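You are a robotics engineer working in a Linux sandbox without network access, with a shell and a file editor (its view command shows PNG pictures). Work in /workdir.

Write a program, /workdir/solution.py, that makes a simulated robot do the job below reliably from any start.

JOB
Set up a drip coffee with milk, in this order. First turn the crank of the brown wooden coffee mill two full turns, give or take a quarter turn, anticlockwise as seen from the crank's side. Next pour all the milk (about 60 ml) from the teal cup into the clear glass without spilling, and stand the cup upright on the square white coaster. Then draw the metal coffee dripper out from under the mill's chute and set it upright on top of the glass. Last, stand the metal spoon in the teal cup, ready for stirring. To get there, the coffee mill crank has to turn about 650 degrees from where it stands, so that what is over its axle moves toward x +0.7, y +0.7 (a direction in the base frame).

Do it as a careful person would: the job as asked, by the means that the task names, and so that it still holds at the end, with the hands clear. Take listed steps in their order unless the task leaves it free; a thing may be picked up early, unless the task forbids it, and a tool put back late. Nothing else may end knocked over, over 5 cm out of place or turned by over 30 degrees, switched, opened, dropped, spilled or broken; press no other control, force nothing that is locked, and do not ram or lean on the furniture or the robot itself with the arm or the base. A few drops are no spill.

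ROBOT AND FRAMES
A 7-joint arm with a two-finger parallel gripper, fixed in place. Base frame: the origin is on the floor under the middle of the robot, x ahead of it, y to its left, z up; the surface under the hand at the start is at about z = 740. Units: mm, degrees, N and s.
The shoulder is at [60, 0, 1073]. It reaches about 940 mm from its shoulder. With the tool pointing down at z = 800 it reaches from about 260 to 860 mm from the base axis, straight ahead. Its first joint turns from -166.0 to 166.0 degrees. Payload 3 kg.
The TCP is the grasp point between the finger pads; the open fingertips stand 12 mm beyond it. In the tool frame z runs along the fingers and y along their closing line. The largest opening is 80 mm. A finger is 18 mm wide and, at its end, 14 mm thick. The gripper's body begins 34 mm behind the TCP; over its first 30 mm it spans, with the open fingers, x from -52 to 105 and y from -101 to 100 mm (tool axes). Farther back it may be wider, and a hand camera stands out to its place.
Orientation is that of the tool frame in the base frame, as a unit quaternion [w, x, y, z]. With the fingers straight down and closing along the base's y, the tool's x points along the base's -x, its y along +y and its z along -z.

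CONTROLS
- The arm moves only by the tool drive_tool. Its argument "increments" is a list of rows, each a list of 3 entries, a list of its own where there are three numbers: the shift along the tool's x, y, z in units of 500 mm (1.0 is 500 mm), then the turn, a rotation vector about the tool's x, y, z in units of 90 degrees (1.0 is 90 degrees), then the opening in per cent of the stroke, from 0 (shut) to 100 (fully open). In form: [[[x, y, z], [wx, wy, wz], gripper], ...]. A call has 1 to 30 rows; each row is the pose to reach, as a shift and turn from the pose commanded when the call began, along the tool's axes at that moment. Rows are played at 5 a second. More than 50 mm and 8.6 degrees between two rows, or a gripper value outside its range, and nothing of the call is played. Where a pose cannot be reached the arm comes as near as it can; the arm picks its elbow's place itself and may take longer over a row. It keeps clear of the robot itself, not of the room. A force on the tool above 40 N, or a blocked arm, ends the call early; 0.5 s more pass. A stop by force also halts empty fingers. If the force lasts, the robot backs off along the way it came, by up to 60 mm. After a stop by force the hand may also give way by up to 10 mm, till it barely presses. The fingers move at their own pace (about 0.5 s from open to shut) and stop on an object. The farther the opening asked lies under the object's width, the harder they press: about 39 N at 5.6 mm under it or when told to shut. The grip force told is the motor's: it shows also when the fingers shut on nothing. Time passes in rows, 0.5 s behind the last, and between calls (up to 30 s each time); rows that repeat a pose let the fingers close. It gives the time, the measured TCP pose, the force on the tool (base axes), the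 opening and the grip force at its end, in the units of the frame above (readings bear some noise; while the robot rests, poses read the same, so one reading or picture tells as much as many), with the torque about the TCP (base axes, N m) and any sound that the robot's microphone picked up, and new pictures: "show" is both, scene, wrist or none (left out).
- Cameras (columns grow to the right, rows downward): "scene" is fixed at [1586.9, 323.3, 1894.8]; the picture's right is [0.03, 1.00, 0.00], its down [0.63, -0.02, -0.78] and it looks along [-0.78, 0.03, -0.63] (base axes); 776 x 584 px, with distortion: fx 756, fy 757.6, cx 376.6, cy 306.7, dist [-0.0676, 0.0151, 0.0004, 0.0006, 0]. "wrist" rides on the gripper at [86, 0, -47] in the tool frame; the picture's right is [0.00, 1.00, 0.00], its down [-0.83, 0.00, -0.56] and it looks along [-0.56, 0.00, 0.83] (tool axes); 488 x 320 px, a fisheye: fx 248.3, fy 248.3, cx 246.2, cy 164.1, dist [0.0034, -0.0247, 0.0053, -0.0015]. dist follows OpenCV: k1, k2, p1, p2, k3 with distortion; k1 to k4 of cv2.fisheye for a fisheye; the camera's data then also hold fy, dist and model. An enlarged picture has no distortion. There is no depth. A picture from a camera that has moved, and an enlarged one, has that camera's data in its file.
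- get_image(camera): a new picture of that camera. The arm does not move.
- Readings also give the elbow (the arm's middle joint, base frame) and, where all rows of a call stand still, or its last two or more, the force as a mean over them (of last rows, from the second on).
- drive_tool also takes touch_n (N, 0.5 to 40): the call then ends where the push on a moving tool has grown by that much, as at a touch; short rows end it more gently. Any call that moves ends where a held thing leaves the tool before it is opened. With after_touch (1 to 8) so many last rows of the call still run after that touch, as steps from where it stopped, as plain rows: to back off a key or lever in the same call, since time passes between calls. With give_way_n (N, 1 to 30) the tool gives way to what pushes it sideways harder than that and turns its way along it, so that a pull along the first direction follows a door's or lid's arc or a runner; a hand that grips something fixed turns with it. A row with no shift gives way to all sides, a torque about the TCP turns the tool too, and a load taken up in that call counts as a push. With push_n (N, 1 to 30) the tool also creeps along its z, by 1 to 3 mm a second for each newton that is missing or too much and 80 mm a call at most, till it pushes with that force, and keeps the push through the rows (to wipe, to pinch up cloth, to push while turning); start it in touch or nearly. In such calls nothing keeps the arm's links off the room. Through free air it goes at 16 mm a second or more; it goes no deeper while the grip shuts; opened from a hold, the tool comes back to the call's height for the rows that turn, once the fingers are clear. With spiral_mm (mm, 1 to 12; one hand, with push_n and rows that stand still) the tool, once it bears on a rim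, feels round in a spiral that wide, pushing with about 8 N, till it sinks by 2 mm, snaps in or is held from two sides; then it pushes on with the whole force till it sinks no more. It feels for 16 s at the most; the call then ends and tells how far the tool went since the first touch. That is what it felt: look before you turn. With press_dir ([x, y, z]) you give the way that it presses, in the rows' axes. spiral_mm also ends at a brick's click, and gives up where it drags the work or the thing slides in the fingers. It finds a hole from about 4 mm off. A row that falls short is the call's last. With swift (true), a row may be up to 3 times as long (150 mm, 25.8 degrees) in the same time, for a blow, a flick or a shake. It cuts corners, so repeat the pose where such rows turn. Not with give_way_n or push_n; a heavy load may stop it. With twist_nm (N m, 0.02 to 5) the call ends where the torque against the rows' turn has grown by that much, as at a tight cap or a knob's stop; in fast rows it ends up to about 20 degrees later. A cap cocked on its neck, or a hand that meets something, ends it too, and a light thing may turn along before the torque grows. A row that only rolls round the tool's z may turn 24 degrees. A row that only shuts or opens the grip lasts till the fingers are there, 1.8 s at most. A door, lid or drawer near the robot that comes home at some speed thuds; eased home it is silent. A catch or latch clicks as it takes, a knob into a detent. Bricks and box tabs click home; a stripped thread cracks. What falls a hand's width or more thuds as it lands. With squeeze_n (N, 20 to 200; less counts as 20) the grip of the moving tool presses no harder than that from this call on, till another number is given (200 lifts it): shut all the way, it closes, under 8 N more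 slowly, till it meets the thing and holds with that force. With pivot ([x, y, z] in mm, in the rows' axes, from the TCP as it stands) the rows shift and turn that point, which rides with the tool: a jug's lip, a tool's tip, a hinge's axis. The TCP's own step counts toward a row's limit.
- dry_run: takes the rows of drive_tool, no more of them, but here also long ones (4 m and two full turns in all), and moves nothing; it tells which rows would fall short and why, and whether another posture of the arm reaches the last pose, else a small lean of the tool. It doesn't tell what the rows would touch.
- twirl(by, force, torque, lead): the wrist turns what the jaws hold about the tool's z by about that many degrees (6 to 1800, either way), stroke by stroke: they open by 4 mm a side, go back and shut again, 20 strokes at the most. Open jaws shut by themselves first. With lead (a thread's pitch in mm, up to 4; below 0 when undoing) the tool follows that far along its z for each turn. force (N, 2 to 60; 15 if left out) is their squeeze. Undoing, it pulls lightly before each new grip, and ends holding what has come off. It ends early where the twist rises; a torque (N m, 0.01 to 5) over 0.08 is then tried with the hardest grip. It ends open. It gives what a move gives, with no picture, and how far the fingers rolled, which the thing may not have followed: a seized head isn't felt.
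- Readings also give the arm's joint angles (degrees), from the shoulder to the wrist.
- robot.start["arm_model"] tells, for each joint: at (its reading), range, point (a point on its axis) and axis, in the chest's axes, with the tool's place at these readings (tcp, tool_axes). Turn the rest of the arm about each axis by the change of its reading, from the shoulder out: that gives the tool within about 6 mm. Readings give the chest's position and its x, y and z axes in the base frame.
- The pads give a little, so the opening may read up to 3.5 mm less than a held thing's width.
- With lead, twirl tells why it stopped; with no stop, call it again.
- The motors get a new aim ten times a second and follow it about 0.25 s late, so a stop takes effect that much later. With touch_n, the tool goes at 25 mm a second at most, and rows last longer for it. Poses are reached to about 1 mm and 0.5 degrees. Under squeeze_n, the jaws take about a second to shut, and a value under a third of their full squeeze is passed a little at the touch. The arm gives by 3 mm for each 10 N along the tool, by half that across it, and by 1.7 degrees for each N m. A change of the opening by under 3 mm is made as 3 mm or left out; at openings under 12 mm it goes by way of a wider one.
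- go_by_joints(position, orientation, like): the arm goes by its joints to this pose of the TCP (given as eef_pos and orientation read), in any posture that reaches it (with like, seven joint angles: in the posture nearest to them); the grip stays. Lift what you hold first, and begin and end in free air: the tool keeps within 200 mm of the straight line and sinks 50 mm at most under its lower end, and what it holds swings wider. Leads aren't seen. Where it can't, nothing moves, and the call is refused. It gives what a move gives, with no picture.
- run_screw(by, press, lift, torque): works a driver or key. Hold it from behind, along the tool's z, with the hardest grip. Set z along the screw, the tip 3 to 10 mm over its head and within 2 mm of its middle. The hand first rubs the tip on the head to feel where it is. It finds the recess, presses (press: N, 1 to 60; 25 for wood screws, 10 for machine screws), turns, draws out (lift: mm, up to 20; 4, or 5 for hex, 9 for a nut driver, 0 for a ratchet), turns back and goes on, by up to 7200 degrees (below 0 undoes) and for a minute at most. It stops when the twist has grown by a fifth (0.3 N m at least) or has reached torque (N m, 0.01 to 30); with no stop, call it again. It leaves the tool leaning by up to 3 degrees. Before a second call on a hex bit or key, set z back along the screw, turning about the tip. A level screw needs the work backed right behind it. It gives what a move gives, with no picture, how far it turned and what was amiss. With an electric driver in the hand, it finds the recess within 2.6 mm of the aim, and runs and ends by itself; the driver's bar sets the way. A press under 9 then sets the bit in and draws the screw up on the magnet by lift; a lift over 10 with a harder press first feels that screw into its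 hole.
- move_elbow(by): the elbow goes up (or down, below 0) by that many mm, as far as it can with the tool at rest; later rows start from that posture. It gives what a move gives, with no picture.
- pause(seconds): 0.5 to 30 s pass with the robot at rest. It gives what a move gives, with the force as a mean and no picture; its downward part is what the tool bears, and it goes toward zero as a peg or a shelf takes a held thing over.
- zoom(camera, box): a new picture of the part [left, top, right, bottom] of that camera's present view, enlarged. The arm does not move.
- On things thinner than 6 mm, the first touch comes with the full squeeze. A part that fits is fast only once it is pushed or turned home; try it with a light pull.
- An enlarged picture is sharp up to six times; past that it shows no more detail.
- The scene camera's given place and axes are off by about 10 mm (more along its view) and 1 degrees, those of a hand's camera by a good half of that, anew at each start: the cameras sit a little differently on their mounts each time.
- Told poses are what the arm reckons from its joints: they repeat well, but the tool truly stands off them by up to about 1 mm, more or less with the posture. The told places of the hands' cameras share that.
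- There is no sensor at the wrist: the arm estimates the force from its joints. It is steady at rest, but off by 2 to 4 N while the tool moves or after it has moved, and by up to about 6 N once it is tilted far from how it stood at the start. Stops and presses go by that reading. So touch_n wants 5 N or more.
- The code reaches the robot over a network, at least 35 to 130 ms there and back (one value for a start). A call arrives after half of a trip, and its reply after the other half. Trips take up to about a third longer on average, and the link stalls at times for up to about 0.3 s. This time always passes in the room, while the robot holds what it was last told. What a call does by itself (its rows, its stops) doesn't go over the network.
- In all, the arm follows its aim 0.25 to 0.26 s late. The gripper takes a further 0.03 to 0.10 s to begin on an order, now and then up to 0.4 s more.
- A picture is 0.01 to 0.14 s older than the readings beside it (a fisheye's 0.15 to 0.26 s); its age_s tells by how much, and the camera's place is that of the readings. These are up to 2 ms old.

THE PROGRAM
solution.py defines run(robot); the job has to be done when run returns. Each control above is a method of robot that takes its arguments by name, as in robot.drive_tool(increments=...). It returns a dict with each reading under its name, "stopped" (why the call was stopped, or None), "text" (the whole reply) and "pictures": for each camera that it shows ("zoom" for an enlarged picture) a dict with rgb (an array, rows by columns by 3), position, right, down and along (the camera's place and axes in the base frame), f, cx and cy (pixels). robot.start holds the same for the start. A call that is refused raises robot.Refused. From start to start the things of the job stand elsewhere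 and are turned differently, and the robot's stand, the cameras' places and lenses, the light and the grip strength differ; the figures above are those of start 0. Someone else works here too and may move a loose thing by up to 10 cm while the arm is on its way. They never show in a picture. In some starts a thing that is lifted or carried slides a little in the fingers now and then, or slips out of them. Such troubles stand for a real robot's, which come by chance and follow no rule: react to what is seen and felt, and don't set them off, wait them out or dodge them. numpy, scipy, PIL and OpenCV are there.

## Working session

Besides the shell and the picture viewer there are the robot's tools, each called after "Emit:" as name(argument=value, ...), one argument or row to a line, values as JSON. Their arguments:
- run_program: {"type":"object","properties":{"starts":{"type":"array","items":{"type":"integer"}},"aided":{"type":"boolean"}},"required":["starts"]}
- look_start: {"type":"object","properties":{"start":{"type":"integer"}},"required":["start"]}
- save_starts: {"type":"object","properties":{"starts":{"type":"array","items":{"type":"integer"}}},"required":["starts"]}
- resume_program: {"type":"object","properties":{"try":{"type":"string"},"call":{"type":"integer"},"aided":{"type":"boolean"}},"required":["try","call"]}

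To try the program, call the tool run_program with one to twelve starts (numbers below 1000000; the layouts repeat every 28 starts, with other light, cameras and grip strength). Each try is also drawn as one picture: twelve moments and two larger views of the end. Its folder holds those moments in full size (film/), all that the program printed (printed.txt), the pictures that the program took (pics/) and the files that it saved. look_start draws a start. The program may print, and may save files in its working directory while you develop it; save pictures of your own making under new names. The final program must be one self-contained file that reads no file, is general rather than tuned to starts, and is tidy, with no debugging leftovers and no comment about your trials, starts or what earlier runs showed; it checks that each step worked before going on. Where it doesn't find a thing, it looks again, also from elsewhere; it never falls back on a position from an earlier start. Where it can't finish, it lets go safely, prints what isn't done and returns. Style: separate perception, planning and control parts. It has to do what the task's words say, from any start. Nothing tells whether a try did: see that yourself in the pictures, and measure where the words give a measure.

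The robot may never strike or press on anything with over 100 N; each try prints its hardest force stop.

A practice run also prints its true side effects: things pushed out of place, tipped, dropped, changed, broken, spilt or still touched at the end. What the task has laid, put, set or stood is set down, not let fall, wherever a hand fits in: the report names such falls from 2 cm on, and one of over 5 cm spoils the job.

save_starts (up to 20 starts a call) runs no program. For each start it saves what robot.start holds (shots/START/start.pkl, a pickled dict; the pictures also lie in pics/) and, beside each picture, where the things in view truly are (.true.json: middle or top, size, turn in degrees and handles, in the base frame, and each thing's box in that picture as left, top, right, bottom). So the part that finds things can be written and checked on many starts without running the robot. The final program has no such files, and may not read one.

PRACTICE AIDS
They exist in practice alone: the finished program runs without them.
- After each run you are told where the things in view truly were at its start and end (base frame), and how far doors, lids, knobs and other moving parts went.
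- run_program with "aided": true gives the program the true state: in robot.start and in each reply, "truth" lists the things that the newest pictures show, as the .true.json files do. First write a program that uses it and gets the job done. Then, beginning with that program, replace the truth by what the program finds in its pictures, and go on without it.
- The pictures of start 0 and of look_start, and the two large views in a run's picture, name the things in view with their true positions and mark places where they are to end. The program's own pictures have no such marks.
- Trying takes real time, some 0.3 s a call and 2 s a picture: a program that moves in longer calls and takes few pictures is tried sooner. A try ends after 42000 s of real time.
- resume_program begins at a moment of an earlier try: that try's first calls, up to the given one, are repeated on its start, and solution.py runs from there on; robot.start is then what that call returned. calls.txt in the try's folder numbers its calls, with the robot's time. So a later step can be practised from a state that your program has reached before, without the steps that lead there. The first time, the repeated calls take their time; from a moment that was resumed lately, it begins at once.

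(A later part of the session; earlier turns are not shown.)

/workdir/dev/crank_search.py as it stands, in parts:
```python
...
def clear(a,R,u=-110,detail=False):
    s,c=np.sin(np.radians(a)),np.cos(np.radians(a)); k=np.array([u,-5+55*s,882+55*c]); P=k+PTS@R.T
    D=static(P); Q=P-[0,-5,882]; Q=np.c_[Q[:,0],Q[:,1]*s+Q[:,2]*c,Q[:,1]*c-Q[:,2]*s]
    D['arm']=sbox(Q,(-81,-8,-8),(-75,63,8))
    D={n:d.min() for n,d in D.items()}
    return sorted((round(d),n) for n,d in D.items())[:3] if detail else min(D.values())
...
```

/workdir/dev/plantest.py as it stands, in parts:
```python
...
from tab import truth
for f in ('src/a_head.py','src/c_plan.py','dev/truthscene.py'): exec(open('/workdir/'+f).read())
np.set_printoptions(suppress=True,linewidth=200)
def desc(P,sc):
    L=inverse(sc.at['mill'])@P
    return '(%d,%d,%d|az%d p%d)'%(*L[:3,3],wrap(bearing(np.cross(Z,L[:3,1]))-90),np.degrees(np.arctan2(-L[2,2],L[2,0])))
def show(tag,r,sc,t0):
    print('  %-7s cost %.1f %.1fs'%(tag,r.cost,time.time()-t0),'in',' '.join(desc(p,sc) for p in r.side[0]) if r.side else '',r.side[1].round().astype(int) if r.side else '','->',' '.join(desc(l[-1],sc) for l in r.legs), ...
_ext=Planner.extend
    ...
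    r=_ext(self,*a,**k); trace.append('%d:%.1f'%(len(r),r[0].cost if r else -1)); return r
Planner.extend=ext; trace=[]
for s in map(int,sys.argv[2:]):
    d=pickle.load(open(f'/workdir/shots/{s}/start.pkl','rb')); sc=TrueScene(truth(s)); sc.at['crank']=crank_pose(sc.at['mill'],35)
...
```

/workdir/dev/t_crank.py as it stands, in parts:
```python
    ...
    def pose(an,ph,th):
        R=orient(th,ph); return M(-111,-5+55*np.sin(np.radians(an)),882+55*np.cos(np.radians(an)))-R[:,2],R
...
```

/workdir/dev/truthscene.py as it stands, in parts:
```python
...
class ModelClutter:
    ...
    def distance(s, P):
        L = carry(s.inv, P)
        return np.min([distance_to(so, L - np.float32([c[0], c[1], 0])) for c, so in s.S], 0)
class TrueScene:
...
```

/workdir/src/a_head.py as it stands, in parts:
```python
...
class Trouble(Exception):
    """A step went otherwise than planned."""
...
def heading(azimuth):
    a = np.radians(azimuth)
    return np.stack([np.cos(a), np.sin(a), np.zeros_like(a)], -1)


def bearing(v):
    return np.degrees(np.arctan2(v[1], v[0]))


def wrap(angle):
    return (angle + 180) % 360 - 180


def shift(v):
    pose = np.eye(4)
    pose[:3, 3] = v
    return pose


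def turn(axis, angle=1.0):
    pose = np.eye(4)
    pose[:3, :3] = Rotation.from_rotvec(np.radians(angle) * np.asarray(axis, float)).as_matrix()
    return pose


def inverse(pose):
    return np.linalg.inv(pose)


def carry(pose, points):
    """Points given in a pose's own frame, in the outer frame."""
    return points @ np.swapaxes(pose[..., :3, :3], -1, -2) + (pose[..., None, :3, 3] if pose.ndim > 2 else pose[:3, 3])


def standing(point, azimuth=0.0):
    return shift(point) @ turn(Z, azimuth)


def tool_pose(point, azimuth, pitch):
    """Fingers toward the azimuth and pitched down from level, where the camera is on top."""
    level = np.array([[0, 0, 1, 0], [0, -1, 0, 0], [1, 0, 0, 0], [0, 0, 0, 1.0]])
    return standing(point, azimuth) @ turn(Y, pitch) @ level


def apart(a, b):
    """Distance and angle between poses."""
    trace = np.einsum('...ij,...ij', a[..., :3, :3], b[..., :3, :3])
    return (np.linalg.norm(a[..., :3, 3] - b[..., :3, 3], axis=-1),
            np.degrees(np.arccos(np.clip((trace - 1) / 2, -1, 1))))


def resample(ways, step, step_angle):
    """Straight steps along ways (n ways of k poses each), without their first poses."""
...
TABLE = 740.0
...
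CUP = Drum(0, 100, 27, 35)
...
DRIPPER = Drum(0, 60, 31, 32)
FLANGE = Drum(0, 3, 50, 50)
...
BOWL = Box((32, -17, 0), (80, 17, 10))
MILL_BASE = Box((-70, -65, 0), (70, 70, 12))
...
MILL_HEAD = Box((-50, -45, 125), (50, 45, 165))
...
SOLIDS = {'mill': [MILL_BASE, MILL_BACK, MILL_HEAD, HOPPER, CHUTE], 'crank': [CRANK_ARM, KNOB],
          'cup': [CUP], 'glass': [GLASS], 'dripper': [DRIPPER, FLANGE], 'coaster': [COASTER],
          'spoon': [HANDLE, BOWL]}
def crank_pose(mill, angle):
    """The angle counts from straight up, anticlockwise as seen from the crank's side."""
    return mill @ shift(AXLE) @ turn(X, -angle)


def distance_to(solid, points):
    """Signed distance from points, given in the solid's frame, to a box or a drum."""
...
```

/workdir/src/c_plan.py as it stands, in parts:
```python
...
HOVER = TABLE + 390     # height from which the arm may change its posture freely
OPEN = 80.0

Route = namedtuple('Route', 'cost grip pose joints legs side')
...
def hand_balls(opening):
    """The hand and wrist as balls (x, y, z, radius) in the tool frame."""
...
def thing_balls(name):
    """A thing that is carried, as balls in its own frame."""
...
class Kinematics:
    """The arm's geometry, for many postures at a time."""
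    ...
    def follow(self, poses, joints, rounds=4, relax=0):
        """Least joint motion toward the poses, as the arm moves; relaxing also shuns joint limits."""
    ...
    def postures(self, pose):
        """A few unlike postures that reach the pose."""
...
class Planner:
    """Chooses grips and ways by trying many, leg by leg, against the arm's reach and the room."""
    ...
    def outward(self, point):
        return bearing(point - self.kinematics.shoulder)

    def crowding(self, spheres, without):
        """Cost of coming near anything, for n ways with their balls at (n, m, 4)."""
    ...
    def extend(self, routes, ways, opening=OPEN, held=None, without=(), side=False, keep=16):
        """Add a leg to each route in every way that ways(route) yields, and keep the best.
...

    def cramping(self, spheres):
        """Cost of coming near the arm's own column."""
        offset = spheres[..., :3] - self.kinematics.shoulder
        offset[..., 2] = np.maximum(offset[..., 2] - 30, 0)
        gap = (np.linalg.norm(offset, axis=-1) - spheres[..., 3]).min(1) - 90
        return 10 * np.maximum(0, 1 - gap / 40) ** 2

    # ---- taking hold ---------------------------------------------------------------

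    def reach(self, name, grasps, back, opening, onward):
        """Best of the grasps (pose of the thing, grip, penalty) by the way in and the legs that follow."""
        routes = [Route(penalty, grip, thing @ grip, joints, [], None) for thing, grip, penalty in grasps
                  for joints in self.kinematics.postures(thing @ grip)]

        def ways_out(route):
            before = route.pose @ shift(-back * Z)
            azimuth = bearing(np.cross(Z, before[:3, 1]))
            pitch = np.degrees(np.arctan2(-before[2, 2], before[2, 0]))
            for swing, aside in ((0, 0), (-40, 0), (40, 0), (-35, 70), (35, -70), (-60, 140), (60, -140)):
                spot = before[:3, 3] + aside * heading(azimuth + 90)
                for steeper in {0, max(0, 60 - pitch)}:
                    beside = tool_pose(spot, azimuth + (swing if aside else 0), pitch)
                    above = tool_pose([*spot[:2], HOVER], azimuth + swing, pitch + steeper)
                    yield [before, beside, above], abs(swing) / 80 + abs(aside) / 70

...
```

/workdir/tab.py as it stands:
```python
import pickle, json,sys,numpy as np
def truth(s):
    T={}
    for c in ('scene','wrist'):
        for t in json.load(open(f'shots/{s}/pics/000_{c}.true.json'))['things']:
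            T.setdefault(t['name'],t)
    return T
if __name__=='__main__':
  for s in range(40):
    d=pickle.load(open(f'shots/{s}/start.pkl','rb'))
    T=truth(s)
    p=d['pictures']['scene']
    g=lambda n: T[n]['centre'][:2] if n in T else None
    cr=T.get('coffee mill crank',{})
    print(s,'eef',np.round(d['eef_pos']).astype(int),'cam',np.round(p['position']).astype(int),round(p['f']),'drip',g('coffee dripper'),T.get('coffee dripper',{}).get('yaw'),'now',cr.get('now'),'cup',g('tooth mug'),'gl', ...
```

```bash
cd /workdir; python - <<'E'
s=open('src/c_plan.py').read()
i=s.index("    # ---- taking hold")
s=s[:i]+'''    # ---- legs that all things share --------------------------------------------------

    @staticmethod
    def first(routes, purpose):
        if not routes:
            raise Trouble(f'no clear way to {purpose}')
        return routes[0]

    def reach(self, name, grasps, back, opening):
        """Routes that begin at the grasps (pose of the thing, grip, penalty), each with its way in."""
        routes = [Route(penalty, grip, thing @ grip, joints, [], None) for thing, grip, penalty in grasps
                  for joints in self.kinematics.postures(thing @ grip)]

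        def ways_out(route):
            before = route.pose @ shift(-back * Z)
            azimuth, pitch = aim(before)
            for swing, aside in ((0, 0), (-40, 0), (40, 0), (-35, 70), (35, -70), (-60, 140), (60, -140)):
                spot = before[:3, 3] + aside * heading(azimuth + 90)
                for steeper in {0, max(0, 60 - pitch)}:
                    beside = tool_pose(spot, azimuth + (swing if aside else 0), pitch)
                    above = tool_pose([*spot[:2], HOVER], azimuth + swing, pitch + steeper)
                    yield [before, beside, above], abs(swing) / 80 + abs(aside) / 70
        return self.extend(routes, ways_out, opening, without=[name], side=True, keep=24)

    def take_round(self, name):
        """Take the cup or the dripper from the side and above, just under its rim."""
        spot, top = self.scene.at[name][:3, 3], SOLIDS[name][0].top
        grasps = [(standing(spot, self.outward(spot) + swing), tool_pose([-short, 0, top - 15], 0, pitch),
                   abs(swing) / 100 + penalty)
                  for swing in range(-100, 101, 20) for pitch, short, penalty in ((52, 3, 0), (40, 6, 1), (66, 0, 0.5))]
        return self.reach(name, grasps, 75, OPEN)

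    def lift(self, routes, name, height=25):
        return self.extend(routes, lambda route: [([shift(Z * height) @ route.pose], 0)], WIDTH[name],
                           without=[name], keep=20)

    @staticmethod
    def transfers(route, goals, lifts):
        """Ways for the held thing from where it is to each goal (pose, penalty): up, across, down."""
        thing = route.pose @ inverse(route.grip)
        for goal, penalty in goals:
            for lift in lifts:
                height = max(thing[2, 3], goal[2, 3], TABLE + lift)
                way = [shift(Z * (height - end[2, 3])) @ end for end in (thing, goal)] + [goal]
                yield [pose @ route.grip for pose in way], penalty + lift / 100

    @staticmethod
    def facing(route, point, azimuth):
        """Upright pose of the held thing at the point, with the fingers toward the azimuth."""
        return standing(point, azimuth - aim(route.grip)[0])

    def bring(self, routes, name, spot, heights):
        """To just short of a spot, from where the wrist camera sees it past the held thing."""
        def ways(route):
            goals = [(self.facing(route, spot - 110 * heading(azimuth) + Z * height, azimuth), height / 100)
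                     for azimuth in self.outward(spot) + np.arange(-150, 151, 25) for height in heights]
            return self.transfers(route, goals, (0, 125))
        return self.extend(routes, ways, WIDTH[name], name, keep=20)

    def set_down(self, routes, name, spot, on):
        """Legs: to just over the spot; then down onto it and away with the empty hand."""
        def ways(route):
            goals = [(self.facing(route, spot + OVER * Z, aim(route.pose)[0] + swing), abs(swing) / 100)
                     for swing in (0, -25, 25)]
            return self.transfers(route, goals, (0,))
        return self.leave(self.extend(routes, ways, WIDTH[name], name), name, OPEN, on)

    def leave(self, routes, name, opening, *others, sink=OVER):
        def ways(route):
            down = shift(-sink * Z) @ route.pose
            yield [down, shift(15 * Z) @ down @ shift(-50 * Z)], 0
        return self.extend(routes, ways, opening, without=[name, *others])

    # ---- the cup -------------------------------------------------------------------

    def bring_cup_to_glass(self, routes):
        return self.bring(routes, 'cup', self.scene.at['glass'][:3, 3], (30, 115))

    def tip_cup(self, routes):
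        """To the brink with the lip over the glass, and on about the lip till the cup is empty."""
        mouth = self.scene.top('glass')
        taper = np.degrees(np.arctan2(CUP.top_radius - CUP.bottom_radius, CUP.top))

        def tipped(route, azimuth, tilt):
            height = max(12, 8 + 28 * np.tan(np.radians(90 - taper - tilt)))
            spin = turn(Z, aim(route.pose)[0] - aim(route.grip)[0] - azimuth)
            return (standing(mouth, azimuth) @ shift([-8, 0, height]) @ turn(Y, tilt)
                    @ shift([-CUP.top_radius, 0, -CUP.top]) @ spin @ route.grip)

        def ways(route):
            for aside in (0, -18, 18, -36, 36):
                azimuth = aim(route.pose)[0] + aside
                yield [tipped(route, azimuth, tilt) for tilt in (40, 50, 60, 70, 80, 92, 105)], abs(aside) / 40
        return self.extend(routes, ways, WIDTH['cup'], 'cup')

    # ---- the dripper ---------------------------------------------------------------

    def sheltered(self):
        """Whether the dripper stands under the mill's head."""
        local = carry(inverse(self.scene.at['mill']), self.scene.at['dripper'][:3, 3])
        return distance_to(MILL_HEAD, local * [1, 1, 0] + Z * MILL_HEAD.low[2]) < DRIPPER.top_radius + 10

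    def take_sheltered_dripper(self):
        """With level fingers from the mill's front: the camera passes the head, the hand the flange."""
        spot, inward = self.scene.at['dripper'][:3, 3], bearing(self.scene.at['mill'][:3, 1])
        grasps = [(standing(spot, inward + swing), tool_pose([-short, 0, DRIPPER.top - low], 0, pitch), (short - 8) / 2)
                  for swing in range(-30, 31, 10) for pitch, short, low in ((5, 9, 5), (5, 14, 7), (5, 19, 7))]
        return self.reach('dripper', grasps, 50, OPEN)

    def draw_out(self, routes):
        """Legs: off the mill's base; out from under the head to over bare table; down and away."""
        mill = self.scene.at['mill']
        spots = carry(mill, np.array([(x, y, 0) for x in range(-150, 181, 30) for y in (-120, -100, -75, -50, -25)], float))
        spots = spots[distance_to(MILL_BASE, carry(inverse(mill), spots)) > FLANGE.top_radius + 4]
        footing = self.scene.footing(spots)

        def ways(route):
            thing = route.pose @ inverse(route.grip)
            for spot, room in zip(spots[footing > 22], footing[footing > 22]):
                for swing in (0, -20, 20, -40, 40):
                    goal = self.facing(route, spot + OVER * Z, aim(route.pose)[0] + swing)
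                    way = [shift(-15 * mill[:3, 1]) @ thing, goal]
                    yield [pose @ route.grip for pose in way], apart(thing, goal)[0] / 100 + max(0, 50 - room) / 8
        raised = self.extend(routes, lambda route: [([shift(10 * Z - 3 * mill[:3, 1]) @ route.pose], 0)],
                             WIDTH['dripper'], without=['dripper'], keep=8)
        return self.leave(self.extend(raised, ways, WIDTH['dripper'], 'dripper', keep=30), 'dripper', OPEN)

    # ---- the spoon -----------------------------------------------------------------

    @staticmethod
    def spoon_grip(along, azimuth, pitch):
        """The fingertips end just over the table."""
        return tool_pose([along, 0, 2 + 12 * np.sin(np.radians(pitch)) + 9 * abs(np.cos(np.radians(pitch)))], azimuth, pitch)

    def take_spoon_by_end(self):
        """The fingers point toward the bowl, so that they still point down when the bowl does."""
        grasps = [(self.scene.at['spoon'], self.spoon_grip(along, azimuth, pitch), abs(along + 56) / 10 + penalty)
                  for along in (-66, -56, -46) for azimuth, pitch, penalty in ((0, 52, 0), (0, 64, 0.5), (0, 76, 1.5), (180, 105, 3))]
        return self.reach('spoon', grasps, 70, SPOON_OPENING)

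    def take_spoon_anyhow(self):
        grasps = [(self.scene.at['spoon'], self.spoon_grip(along, azimuth, pitch), abs(along) / 100)
                  for along in (-66, -40, -15, 15) for azimuth in (0, 180) for pitch in (52, 70, 90)]
        return self.reach('spoon', grasps, 70, SPOON_OPENING)

    def park_spoon(self, routes):
        """Legs: to over bare table where the hand has room to take the handle's end; down and away."""
        middle = self.scene.at['spoon'][:3, 3]
        places = np.array([standing(middle + [x, y, 0], azimuth) for x in range(-200, 201, 25)
                           for y in range(-200, 201, 25) for azimuth in range(0, 360, 20)])
        places[:, 2, 3] = TABLE
        places = places[self.scene.footing(carry(places, np.outer(np.linspace(-70, 70, 6), X))).min(1) > 22]
        hand = hand_balls(SPOON_OPENING)[16:]
        spheres = np.vstack([np.c_[carry(self.spoon_grip(-56, 0, 52), hand[:, :3]), hand[:, 3]],
                             thing_balls('spoon') + [0, 0, OVER, 12]])
        spheres = np.concatenate([carry(places, spheres[:, :3]), np.tile(spheres[:, 3:], (len(places), 1, 1))], 2)
        costs = self.crowding(spheres, ['spoon']) + self.cramping(spheres)
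        costs += [abs(wrap(bearing(place[:3, 0]) - self.outward(place[:3, 3]))) / 100 for place in places]
        costs += apart(places, self.scene.at['spoon'])[0] / 200 + apart(places, self.scene.at['spoon'])[1] / 200
        goals = [(shift(OVER * Z) @ places[i], costs[i] - costs.min()) for i in np.argsort(costs)[:24] if np.isfinite(costs[i])]
        routes = self.extend(routes, lambda route: self.transfers(route, goals, (0, 185)), WIDTH['spoon'], 'spoon')
        return self.leave(routes, 'spoon', SPOON_OPENING)

    def bring_spoon(self, routes):
        """Still level, to high over the cup, which the wrist camera then sees."""
        def ways(route):
            goals = [(standing(self.scene.top('cup') + 130 * Z - 15 * heading(azimuth), azimuth), 0)
                     for azimuth in self.outward(self.scene.top('cup')) + np.arange(-165, 166, 30)]
            return self.transfers(route, goals, (0,))
        return self.extend(routes, ways, WIDTH['spoon'], 'spoon', keep=24)

    def stand_spoon(self, routes):
        """Legs: bowl down, just over the cup; then into it and away with the empty hand."""
        def ways(route):
            azimuth = bearing((route.pose @ inverse(route.grip))[:3, 0])
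            for swing in (0, -25, 25):
                goal = (standing(self.scene.top('cup') + OVER * Z, azimuth + swing) @ shift(4 * X) @ turn(Y, 77)
                        @ shift([-BOWL.high[0], 0, -5]))
                yield [goal @ route.grip], abs(swing) / 100
        routes = self.extend(routes, ways, WIDTH['spoon'], 'spoon')
        return self.leave(routes, 'spoon', SPOON_OPENING, sink=CUP.top + OVER - 4)


'''
s=s.replace("OPEN = 80.0\n","OVER = 22.0             # height over its place from which a thing is set down\nOPEN, SPOON_OPENING = 80.0, 32.0\nWIDTH = {'cup': 68, 'dripper': 62, 'spoon': 10}\n")
s=s.replace("""            azimuth = bearing(np.cross(Z, before[:3, 1]))
            pitch = np.degrees(np.arctan2(-before[2, 2], before[2, 0]))
""","            azimuth, pitch = aim(before)\n")
open('src/c_plan.py','w').write(s)
s=open('src/a_head.py').read()
s=s.replace("def apart(a, b):",'''def aim(pose):
    """Azimuth and pitch of a tool pose."""
    return bearing(np.cross(Z, pose[:3, 1])), np.degrees(np.arctan2(-pose[2, 2], pose[2, 0]))


def apart(a, b):''')
open('src/a_head.py','w').write(s)
s=open('dev/truthscene.py').read()
s+='''    def top(s, name):
        so = SOLIDS[name][0]
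        return carry(s.at[name], Z * (so.top if isinstance(so, Drum) else so.high[2]))
    def footing(s, P):
        L = carry(inverse(s.at['mill']), P.reshape(-1, 3)); d = np.minimum(L[:, 1] + 155, L[:, 0] + 125)
        return np.minimum(d, s.clutter.distance(P.reshape(-1, 3) + 5 * Z)).reshape(P.shape[:-1])
'''
open('dev/truthscene.py','w').write(s)
s=open('dev/plantest.py').read()
s=s[:s.index("for s in map(int")]+'''
def attempt(tag,f):
    t0=time.time(); rs=f()
    if not rs: print('  ',tag,'FAIL',trace); trace.clear(); return None
    show(tag,rs[0],sc,t0); return rs[0]
for s in map(int,sys.argv[2:]):
    d=pickle.load(open(f'/workdir/shots/{s}/start.pkl','rb')); sc=TrueScene(truth(s)); sc.at['crank']=crank_pose(sc.at['mill'],35)
    pl=Planner(Kinematics(d),sc); print(s,end='')
    if 'c' in sys.argv[1]:
        r=attempt('cup',lambda: pl.tip_cup(pl.bring_cup_to_glass(pl.lift(pl.take_round('cup'),'cup'))))
        if r:
            q=r.joints[None]
            for P in resample(np.array([r.legs[-1][::-1]+[r.legs[-2][-1]]]),20,6)[0]: q,_,_=pl.kinematics.follow(P[None],q)
            r=Route(0,r.grip,r.legs[-2][-1],q[0],[],None)
            attempt('coast',lambda: pl.set_down(pl.bring([r],'cup',sc.top('coaster'),(30,115)),'cup',sc.top('coaster'),'coaster'))
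    sc.at['cup']=sc.at['coaster']@shift(4*Z)
    if 'd' in sys.argv[1]:
        r=attempt('draw',lambda: pl.draw_out(pl.take_sheltered_dripper()))
        if r:
            sc.at['dripper']=r.legs[-1][0]@inverse(r.grip)
            attempt('drip',lambda: pl.set_down(pl.bring(pl.lift(pl.take_round('dripper'),'dripper'),'dripper',sc.top('glass'),(30,)),'dripper',sc.top('glass'),'glass'))
    sc.at['dripper']=sc.at['glass']@shift(95*Z)
    if 's' in sys.argv[1]:
        f=lambda: pl.stand_spoon(pl.bring_spoon(pl.lift(pl.take_spoon_by_end(),'spoon')))
        r=attempt('spoon',f)
        if r is None or r.cost>THR:
            r=attempt('park',lambda: pl.park_spoon(pl.lift(pl.take_spoon_anyhow(),'spoon')))
            if r: sc.at['spoon']=r.legs[-1][0]@inverse(r.grip); print('     spoon at',(inverse(sc.at['mill'])@sc.at['spoon'])[:2,3].round(),round(bearing((inverse(sc.at['mill'])@sc.at['spoon'])[:3,0]))); attempt('spoon2',f)
'''
s=s.replace("trace=[]","trace=[]; THR=60")
s=s.replace("' '.join(desc(p,sc) for p in r.side[0])","desc(r.side[0][-1],sc)")
open('dev/plantest.py','w').write(s)
E
python dev/plantest.py d `seq 0 27` | cut -c1-300
```

```text
0  draw    cost 5.6 1.5s in (0,-73,390|az0 p5) [  81  -27   -4  156 -131   46  -38] -> (0,-27,77|az0 p5) (146,-33,77|az-20 p5) (129,-80,74|az-20 p5) [  79   29   -3  154 -129   86    4] 24:1.1 8:1.2 30:3.9 16:5.6
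  drip    cost 3.6 1.8s in (177,-37,390|az66 p66) [ 48 -19  -6 134  24  59  99] -> (150,-25,70|az66 p66) (368,-64,170|az67 p66) (267,-22,162|az67 p66) (286,-29,200|az67 p66) [ 45   2 -15 139  37  43  69] 15:2.1 13:2.8 20:3.4 16:3.4 15:3.6
1  draw    cost 11.0 1.3s in (-79,-60,390|az-45 p5) [ -7 -25  17 155 -76  88 -49] -> (-1,-26,77|az-10 p5) (-34,-127,77|az-30 p5) (-59,-170,74|az-30 p5) [  1  31  22 159 -84  95  10] 15:4.1 8:4.5 30:9.2 16:11.0
   drip FAIL ['18:1.4', '15:1.7', '0:-1.0', '0:-1.0', '0:-1.0']
2  draw    cost 7.1 1.3s in (-10,-72,390|az-10 p5) [  76  -20   -3  150 -127   49  -39] -> (-1,-26,77|az-10 p5) (115,-107,77|az-30 p5) (90,-150,74|az-30 p5) [  77   29    2  153 -116   87    2] 24:1.8 8:2.4 30:5.3 16:7.1
  drip    cost 1.7 2.0s in (164,-121,390|az64 p52) [ 37 -26  -6 141  40  61  84] -> (122,-101,70|az64 p52) (279,9,170|az46 p52) (200,86,162|az46 p52) (222,64,194|az46 p52) [ 43  20  -8 119  65  37  72] 24:0.9 20:1.0 20:1.6 16:1.7 16:1.7
3  draw    cost 7.7 1.3s in (-79,-60,390|az-45 p5) [ 92 -14  -6 145 -90  85 -49] -> (-1,-26,77|az-10 p5) (145,-57,77|az-30 p5) (120,-100,74|az-30 p5) [  83   32  -23  159 -134   82   14] 24:2.4 8:3.1 30:5.8 16:7.7
  drip    cost 1.8 2.2s in (173,-93,390|az28 p52) [ 20 -33   1 150  43  46 102] -> (151,-52,70|az28 p52) (302,-51,170|az30 p52) (246,43,162|az30 p52) (262,16,194|az30 p52) [ 26  11  -7 130  68  35  67] 24:1.0 20:1.1 20:1.6 16:1.7 16:1.8
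4  draw    cost 17.0 1.4s in (-29,-65,390|az-70 p5) [ -2 -28   8 158 -63 107 -46] -> (-4,-25,77|az-30 p5) (-66,-125,77|az-50 p5) (-105,-157,74|az-50 p5) [  7  32  19 153 -62  92   7] 15:9.0 8:10.3 30:14.3 16:17.0
   drip FAIL ['9:1.9', '9:2.6', '0:-1.0', '0:-1.0', '0:-1.0']
5  draw    cost 7.3 1.2s in (-10,-72,390|az-10 p5) [  69  -34   -2  161 -130   44  -39] -> (-1,-26,77|az-10 p5) (115,-107,77|az-30 p5) (90,-150,74|az-30 p5) [  72   28    4  163 -119   92    9] 24:2.3 8:2.8 30:5.5 16:7.3
  drip    cost 4.0 1.9s in (201,-125,390|az52 p52) [ 34 -34 -16 148  33  61  88] -> (120,-102,70|az17 p52) (222,-144,170|az14 p52) (195,-37,162|az14 p52) (203,-67,194|az14 p52) [ 53  -5 -16 151  98  12  63] 24:1.7 20:2.8 20:3.7 16:3.8 16:4.0
6  draw    cost 5.6 1.5s in (0,-73,390|az0 p5) [  81  -27   -4  156 -131   46  -38] -> (0,-27,77|az0 p5) (146,-33,77|az-20 p5) (129,-80,74|az-20 p5) [  79   29   -4  154 -129   86    4] 24:1.1 8:1.2 30:3.9 16:5.6
  drip    cost 3.9 2.1s in (171,-69,390|az66 p52) [ 44 -26  -6 142  40  58  87] -> (151,-27,70|az26 p52) (278,-69,170|az21 p52) (238,33,162|az21 p52) (249,4,194|az21 p52) [ 45   4  -1 141  93  14  69] 19:1.9 17:3.1 20:3.7 16:3.8 16:3.9
7  draw    cost 7.3 1.5s in (0,-73,390|az0 p5) [  91  -29    0  158 -118   53  -44] -> (0,-26,77|az0 p5) (0,-128,77|az0 p5) (0,-178,74|az0 p5) [ 101   30   13  157 -112   93    3] 15:1.1 8:1.4 30:5.5 16:7.3
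  drip    cost 5.2 2.3s in (-25,-178,390|az-23 p40) [103 -32   5 148 -52  69 -72] -> (-2,-125,70|az-23 p40) (75,-132,170|az-35 p40) (141,-43,162|az-10 p40) (134,-81,187|az-10 p40) [  79  -14  -16  163 -121   29  -38] 24:1.0 20:1.1 20:1.5 16:2.9 14:5.2
8  draw    cost 7.3 1.6s in (-10,-72,390|az-10 p5) [  69  -34   -2  161 -130   44  -39] -> (-1,-26,77|az-10 p5) (115,-107,77|az-30 p5) (90,-150,74|az-30 p5) [  72   28    4  163 -119   92    9] 24:2.3 8:2.8 30:5.5 16:7.3
  drip    cost 1.8 2.3s in (161,-126,390|az57 p52) [ 27 -35  -5 149  39  64  83] -> (122,-101,70|az57 p52) (288,9,170|az39 p52) (218,94,162|az39 p52) (237,70,194|az39 p52) [ 36  15  -8 125  67  36  69] 24:1.0 20:1.1 20:1.7 16:1.8 15:1.8
9  draw    cost 5.6 1.4s in (0,-73,390|az0 p5) [  86  -22   -1  151 -124   50  -40] -> (0,-27,77|az0 p5) (146,-33,77|az-20 p5) (129,-80,74|az-20 p5) [  84   30   -1  150 -122   85    0] 24:1.0 8:1.1 30:3.8 16:5.6
  drip    cost 1.7 2.1s in (196,-40,390|az71 p52) [ 47 -20  -6 136  41  60  84] -> (152,-25,70|az71 p52) (323,96,170|az51 p52) (237,164,162|az51 p52) (261,145,194|az51 p52) [ 49  23 -10 113  64  39  74] 24:1.0 20:1.0 20:1.5 16:1.6 16:1.7
10  draw    cost 7.6 1.4s in (-79,-60,390|az-45 p5) [ 90 -11  18 142 -72  97 -47] -> (-1,-26,77|az-10 p5) (113,-105,77|az-50 p5) (74,-137,74|az-50 p5) [ 88  30  12 155 -76  90   6] 22:2.4 8:2.9 30:5.8 16:7.6
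  drip    cost 8.8 1.4s in (177,-125,390|az106 p40) [ 22 -29  -6 143  32 103  43] -> (125,-102,70|az66 p40) (254,-24,170|az76 p40) (147,1,162|az76 p40) (185,-7,187|az76 p40) [ 23  -2   0 149  60  61  38] 9:4.0 8:4.6 16:8.5 16:8.7 15:8.8
11  draw    cost 6.1 1.4s in (0,-73,390|az0 p5) [  91  -34  -21  160 -139   46  -42] -> (0,-27,77|az0 p5) (146,-33,77|az-20 p5) (129,-80,74|az-20 p5) [  90   31  -19  156 -133   82   11] 24:1.4 8:1.6 30:4.3 16:6.1
  drip    cost 1.7 2.0s in (192,-49,390|az60 p52) [ 35 -21  -6 138  41  60  84] -> (152,-26,70|az60 p52) (284,60,170|az45 p52) (206,137,162|az45 p52) (228,116,194|az45 p52) [ 41  20  -7 118  64  37  72] 24:1.0 20:1.0 20:1.5 16:1.6 16:1.7
12  draw    cost 7.4 1.4s in (-69,-73,390|az-35 p5) [ 86 -16  14 147 -83  84 -49] -> (0,-26,77|az0 p5) (114,-106,77|az-40 p5) (82,-145,74|az-40 p5) [ 85  29   9 157 -92  90   6] 24:2.4 8:2.8 30:5.6 16:7.4
  drip    cost 4.9 2.0s in (204,-114,390|az60 p52) [ 35 -43 -14 154  31  65  87] -> (121,-102,70|az25 p52) (220,-98,170|az21 p52) (179,3,162|az21 p52) (190,-25,194|az21 p52) [ 63  -8 -19 154 100  11  61] 20:2.8 18:3.2 20:4.4 16:4.8 16:4.9
13  draw    cost 7.3 1.3s in (-10,-72,390|az-10 p5) [  69  -34   -2  161 -130   44  -39] -> (-1,-26,77|az-10 p5) (115,-107,77|az-30 p5) (90,-150,74|az-30 p5) [  72   29    4  163 -119   92    9] 24:2.3 8:2.8 30:5.5 16:7.3
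  drip    cost 1.8 2.0s in (161,-126,390|az57 p52) [ 27 -35  -5 149  39  64  83] -> (122,-101,70|az57 p52) (277,-8,170|az40 p52) (206,76,162|az40 p52) (226,52,194|az40 p52) [ 36  12  -8 129  67  35  68] 24:1.0 20:1.1 20:1.7 16:1.7 16:1.8
14  draw    cost 7.3 1.1s in (-69,-73,390|az-35 p5) [ 86 -16  14 147 -83  84 -49] -> (0,-26,77|az0 p5) (146,-33,77|az-20 p5) (129,-80,74|az-20 p5) [  79   29   -6  163 -131   91   11] 24:2.4 8:2.8 30:5.5 16:7.3
  drip    cost 1.7 1.7s in (192,-49,390|az60 p52) [ 32 -30  -5 145  39  63  84] -> (152,-26,70|az60 p52) (293,24,170|az43 p52) (217,103,162|az43 p52) (238,81,194|az43 p52) [ 39   9  -7 134  68  35  66] 24:1.0 20:1.0 20:1.6 16:1.6 16:1.7
15  draw    cost 7.8 0.9s in (-10,-72,390|az-10 p5) [  76  -20   -3  150 -127   49  -39] -> (-1,-26,77|az-10 p5) (115,-107,77|az-30 p5) (90,-150,74|az-30 p5) [  77   29    2  153 -116   87    2] 24:1.8 8:2.4 30:6.0 16:7.8
  drip    cost 4.2 1.3s in (106,-147,390|az-15 p52) [  62  -41   -8  159  -40   33 -127] -> (119,-102,70|az-15 p52) (133,-137,170|az-28 p52) (186,-41,162|az-28 p52) (171,-68,194|az-28 p52) [ 45   0  -6 145 -95  14 -67] 23:0.9 20:1.2 20:3.9 16:4.0 16:4.2
16  draw    cost 7.7 1.0s in (29,-65,390|az30 p5) [ 30 -24   8 154 128  50  40] -> (4,-25,77|az30 p5) (124,-107,77|az30 p5) (149,-150,74|az30 p5) [ 17  31 -10 151 113  90   1] 24:2.1 8:3.2 30:5.9 16:7.7
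  drip    cost 1.8 1.3s in (145,-141,390|az31 p52) [ 23 -34   1 151  43  47 102] -> (121,-102,70|az31 p52) (260,-99,170|az35 p52) (196,-10,162|az35 p52) (214,-35,194|az35 p52) [ 30   9  -7 134  68  35  66] 24:1.0 20:1.1 20:1.6 16:1.7 15:1.8
17  draw    cost 5.6 1.0s in (0,-73,390|az0 p5) [  84  -14   -4  144 -129   47  -38] -> (0,-27,77|az0 p5) (146,-33,77|az-20 p5) (129,-80,74|az-20 p5) [  82   32   -4  144 -126   81   -2] 24:1.0 8:1.1 30:3.8 16:5.6
  drip    cost 2.2 2.3s in (175,-67,390|az70 p52) [ 46 -16  -3 133  43  58  86] -> (151,-27,70|az30 p52) (272,-21,170|az27 p52) (220,75,162|az27 p52) (235,48,194|az27 p52) [ 48  16   2 126  79  14  82] 21:1.2 19:1.4 20:2.0 16:2.1 16:2.2
18  draw    cost 7.7 1.3s in (-79,-60,390|az-45 p5) [ 82 -20   9 152 -83  85 -49] -> (-1,-26,77|az-10 p5) (113,-105,77|az-50 p5) (74,-137,74|az-50 p5) [ 78  29   1 160 -97  87   8] 24:2.8 8:3.1 30:5.9 16:7.7
  drip    cost 2.6 1.4s in (157,-131,390|az49 p52) [ 16 -43  -5 154  37  68  83] -> (122,-101,70|az49 p52) (244,-83,170|az34 p52) (181,6,162|az34 p52) (198,-18,194|az34 p52) [ 28  -3  -6 149  71  33  61] 19:1.7 16:1.8 20:2.4 16:2.5 16:2.6
19  draw    cost 7.6 1.2s in (-79,-60,390|az-45 p5) [ 90 -11  18 142 -72  97 -47] -> (-1,-26,77|az-10 p5) (113,-105,77|az-50 p5) (74,-137,74|az-50 p5) [ 88  30  12 155 -76  90   6] 24:2.4 8:2.9 30:5.8 16:7.6
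  drip    cost 2.2 1.6s in (167,-86,390|az105 p52) [ 30 -29  -5 140  28  92  50] -> (122,-99,70|az105 p52) (319,79,170|az40 p52) (248,162,162|az40 p52) (268,139,194|az40 p52) [ 33  10  -4 132  67  35  67] 13:1.4 12:1.4 20:2.0 16:2.1 16:2.2
20  draw    cost 7.3 1.0s in (-10,-72,390|az-10 p5) [  69  -34   -2  161 -130   44  -39] -> (-1,-26,77|az-10 p5) (115,-107,77|az-30 p5) (90,-150,74|az-30 p5) [  72   29    4  163 -119   92    9] 24:2.3 8:2.8 30:5.5 16:7.3
  drip    cost 2.0 1.5s in (161,-126,390|az57 p52) [ 27 -35  -5 149  39  64  83] -> (122,-101,70|az57 p52) (326,49,170|az7 p52) (311,158,162|az7 p52) (315,128,194|az7 p52) [ 38  24 -10 114  73  19  91] 24:1.0 20:1.1 20:1.7 16:1.9 15:2.0
21  draw    cost 7.1 1.5s in (-10,-72,390|az-10 p5) [  77  -24  -12  153 -134   46  -38] -> (-1,-26,77|az-10 p5) (115,-107,77|az-30 p5) (90,-150,74|az-30 p5) [  78   29   -6  156 -123   85    6] 24:2.1 8:2.6 30:5.3 16:7.1
  drip    cost 1.8 2.1s in (161,-126,390|az57 p52) [ 31 -26  -6 142  40  61  84] -> (122,-101,70|az57 p52) (260,52,170|az43 p52) (185,132,162|az43 p52) (206,109,194|az43 p52) [ 39  26  -7 108  62  39  77] 24:1.0 20:1.0 20:1.6 16:1.7 15:1.8
22  draw    cost 7.3 1.3s in (-10,-72,390|az-10 p5) [  69  -34   -2  161 -130   44  -39] -> (-1,-26,77|az-10 p5) (115,-107,77|az-30 p5) (90,-150,74|az-30 p5) [  72   29    4  163 -119   92    9] 24:2.3 8:2.8 30:5.5 16:7.3
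  drip    cost 2.0 1.8s in (168,-93,390|az97 p59) [ 32 -16  -7 128  25  84  57] -> (122,-99,70|az97 p52) (335,-72,170|az59 p52) (240,-17,162|az59 p52) (267,-32,194|az59 p52) [ 28   7 -11 134  53  52  53] 24:1.4 20:1.4 20:1.9 16:2.0 16:2.0
23  draw    cost 6.1 1.3s in (0,-73,390|az0 p5) [  91  -34  -21  160 -139   46  -42] -> (0,-27,77|az0 p5) (146,-33,77|az-20 p5) (129,-80,74|az-20 p5) [  90   31  -19  156 -133   82   11] 24:1.4 8:1.6 30:4.3 16:6.1
  drip    cost 1.7 2.0s in (192,-49,390|az60 p52) [ 35 -21  -6 138  41  60  84] -> (152,-26,70|az60 p52) (373,-36,170|az34 p52) (310,53,162|az34 p52) (328,28,194|az34 p52) [ 35  11 -12 130  69  36  67] 24:1.0 20:1.0 20:1.5 16:1.6 16:1.7
24  draw    cost 7.1 1.4s in (-10,-72,390|az-10 p5) [  77  -24  -12  153 -134   46  -38] -> (-1,-26,77|az-10 p5) (115,-107,77|az-30 p5) (90,-150,74|az-30 p5) [  78   29   -6  156 -123   85    6] 24:2.1 8:2.6 30:5.3 16:7.1
  drip    cost 2.0 1.9s in (161,-126,390|az57 p52) [ 31 -26  -6 142  40  61  84] -> (122,-101,70|az57 p52) (378,97,170|az34 p52) (316,188,162|az34 p52) (333,162,194|az34 p52) [ 33  40 -12  88  59  46  85] 24:1.0 20:1.0 20:1.7 16:1.9 16:2.0
25  draw    cost 7.1 1.5s in (-10,-72,390|az-10 p5) [  77  -24  -12  153 -134   46  -38] -> (-1,-26,77|az-10 p5) (115,-107,77|az-30 p5) (90,-150,74|az-30 p5) [  78   29   -6  156 -123   85    6] 24:2.1 8:2.6 30:5.3 16:7.1
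  drip    cost 1.7 2.0s in (161,-126,390|az57 p52) [ 31 -26  -6 142  40  61  84] -> (122,-101,70|az57 p52) (328,-82,170|az34 p52) (266,8,162|az34 p52) (284,-16,194|az34 p52) [ 33  12 -11 129  68  36  67] 24:1.0 20:1.0 20:1.5 16:1.6 16:1.7
26  draw    cost 5.7 1.4s in (0,-73,390|az0 p5) [  81  -27   -4  156 -131   46  -38] -> (0,-27,77|az0 p5) (116,-108,77|az-20 p5) (99,-155,74|az-20 p5) [  85   29    5  160 -116   91    6] 24:1.1 8:1.2 30:3.9 16:5.7
  drip    cost 2.3 2.0s in (96,-143,390|az-28 p52) [  73  -44   -2  157  -42   51 -102] -> (118,-102,70|az-28 p52) (130,-112,170|az-52 p52) (216,-45,162|az-52 p52) (192,-64,194|az-52 p52) [ 54  -6  -3 152 -72  34 -60] 23:1.4 20:1.5 20:2.1 16:2.2 16:2.3
27  draw    cost 7.8 1.4s in (-79,-60,390|az-45 p5) [ 82 -20  21 150 -73  91 -49] -> (-1,-26,77|az-10 p5) (113,-105,77|az-50 p5) (74,-137,74|az-50 p5) [ 79  29  13 160 -84  91  10] 21:2.9 8:3.2 30:6.0 16:7.8
  drip    cost 3.9 1.4s in (150,-96,390|az96 p65) [ 32 -37  -7 145  18  83  61] -> (120,-100,70|az96 p65) (310,-90,170|az58 p66) (217,-32,162|az58 p66) (234,-43,200|az58 p66) [ 30 -14 -11 157  34  40  69] 7:2.7 6:2.8 14:3.7 16:3.8 16:3.9
```

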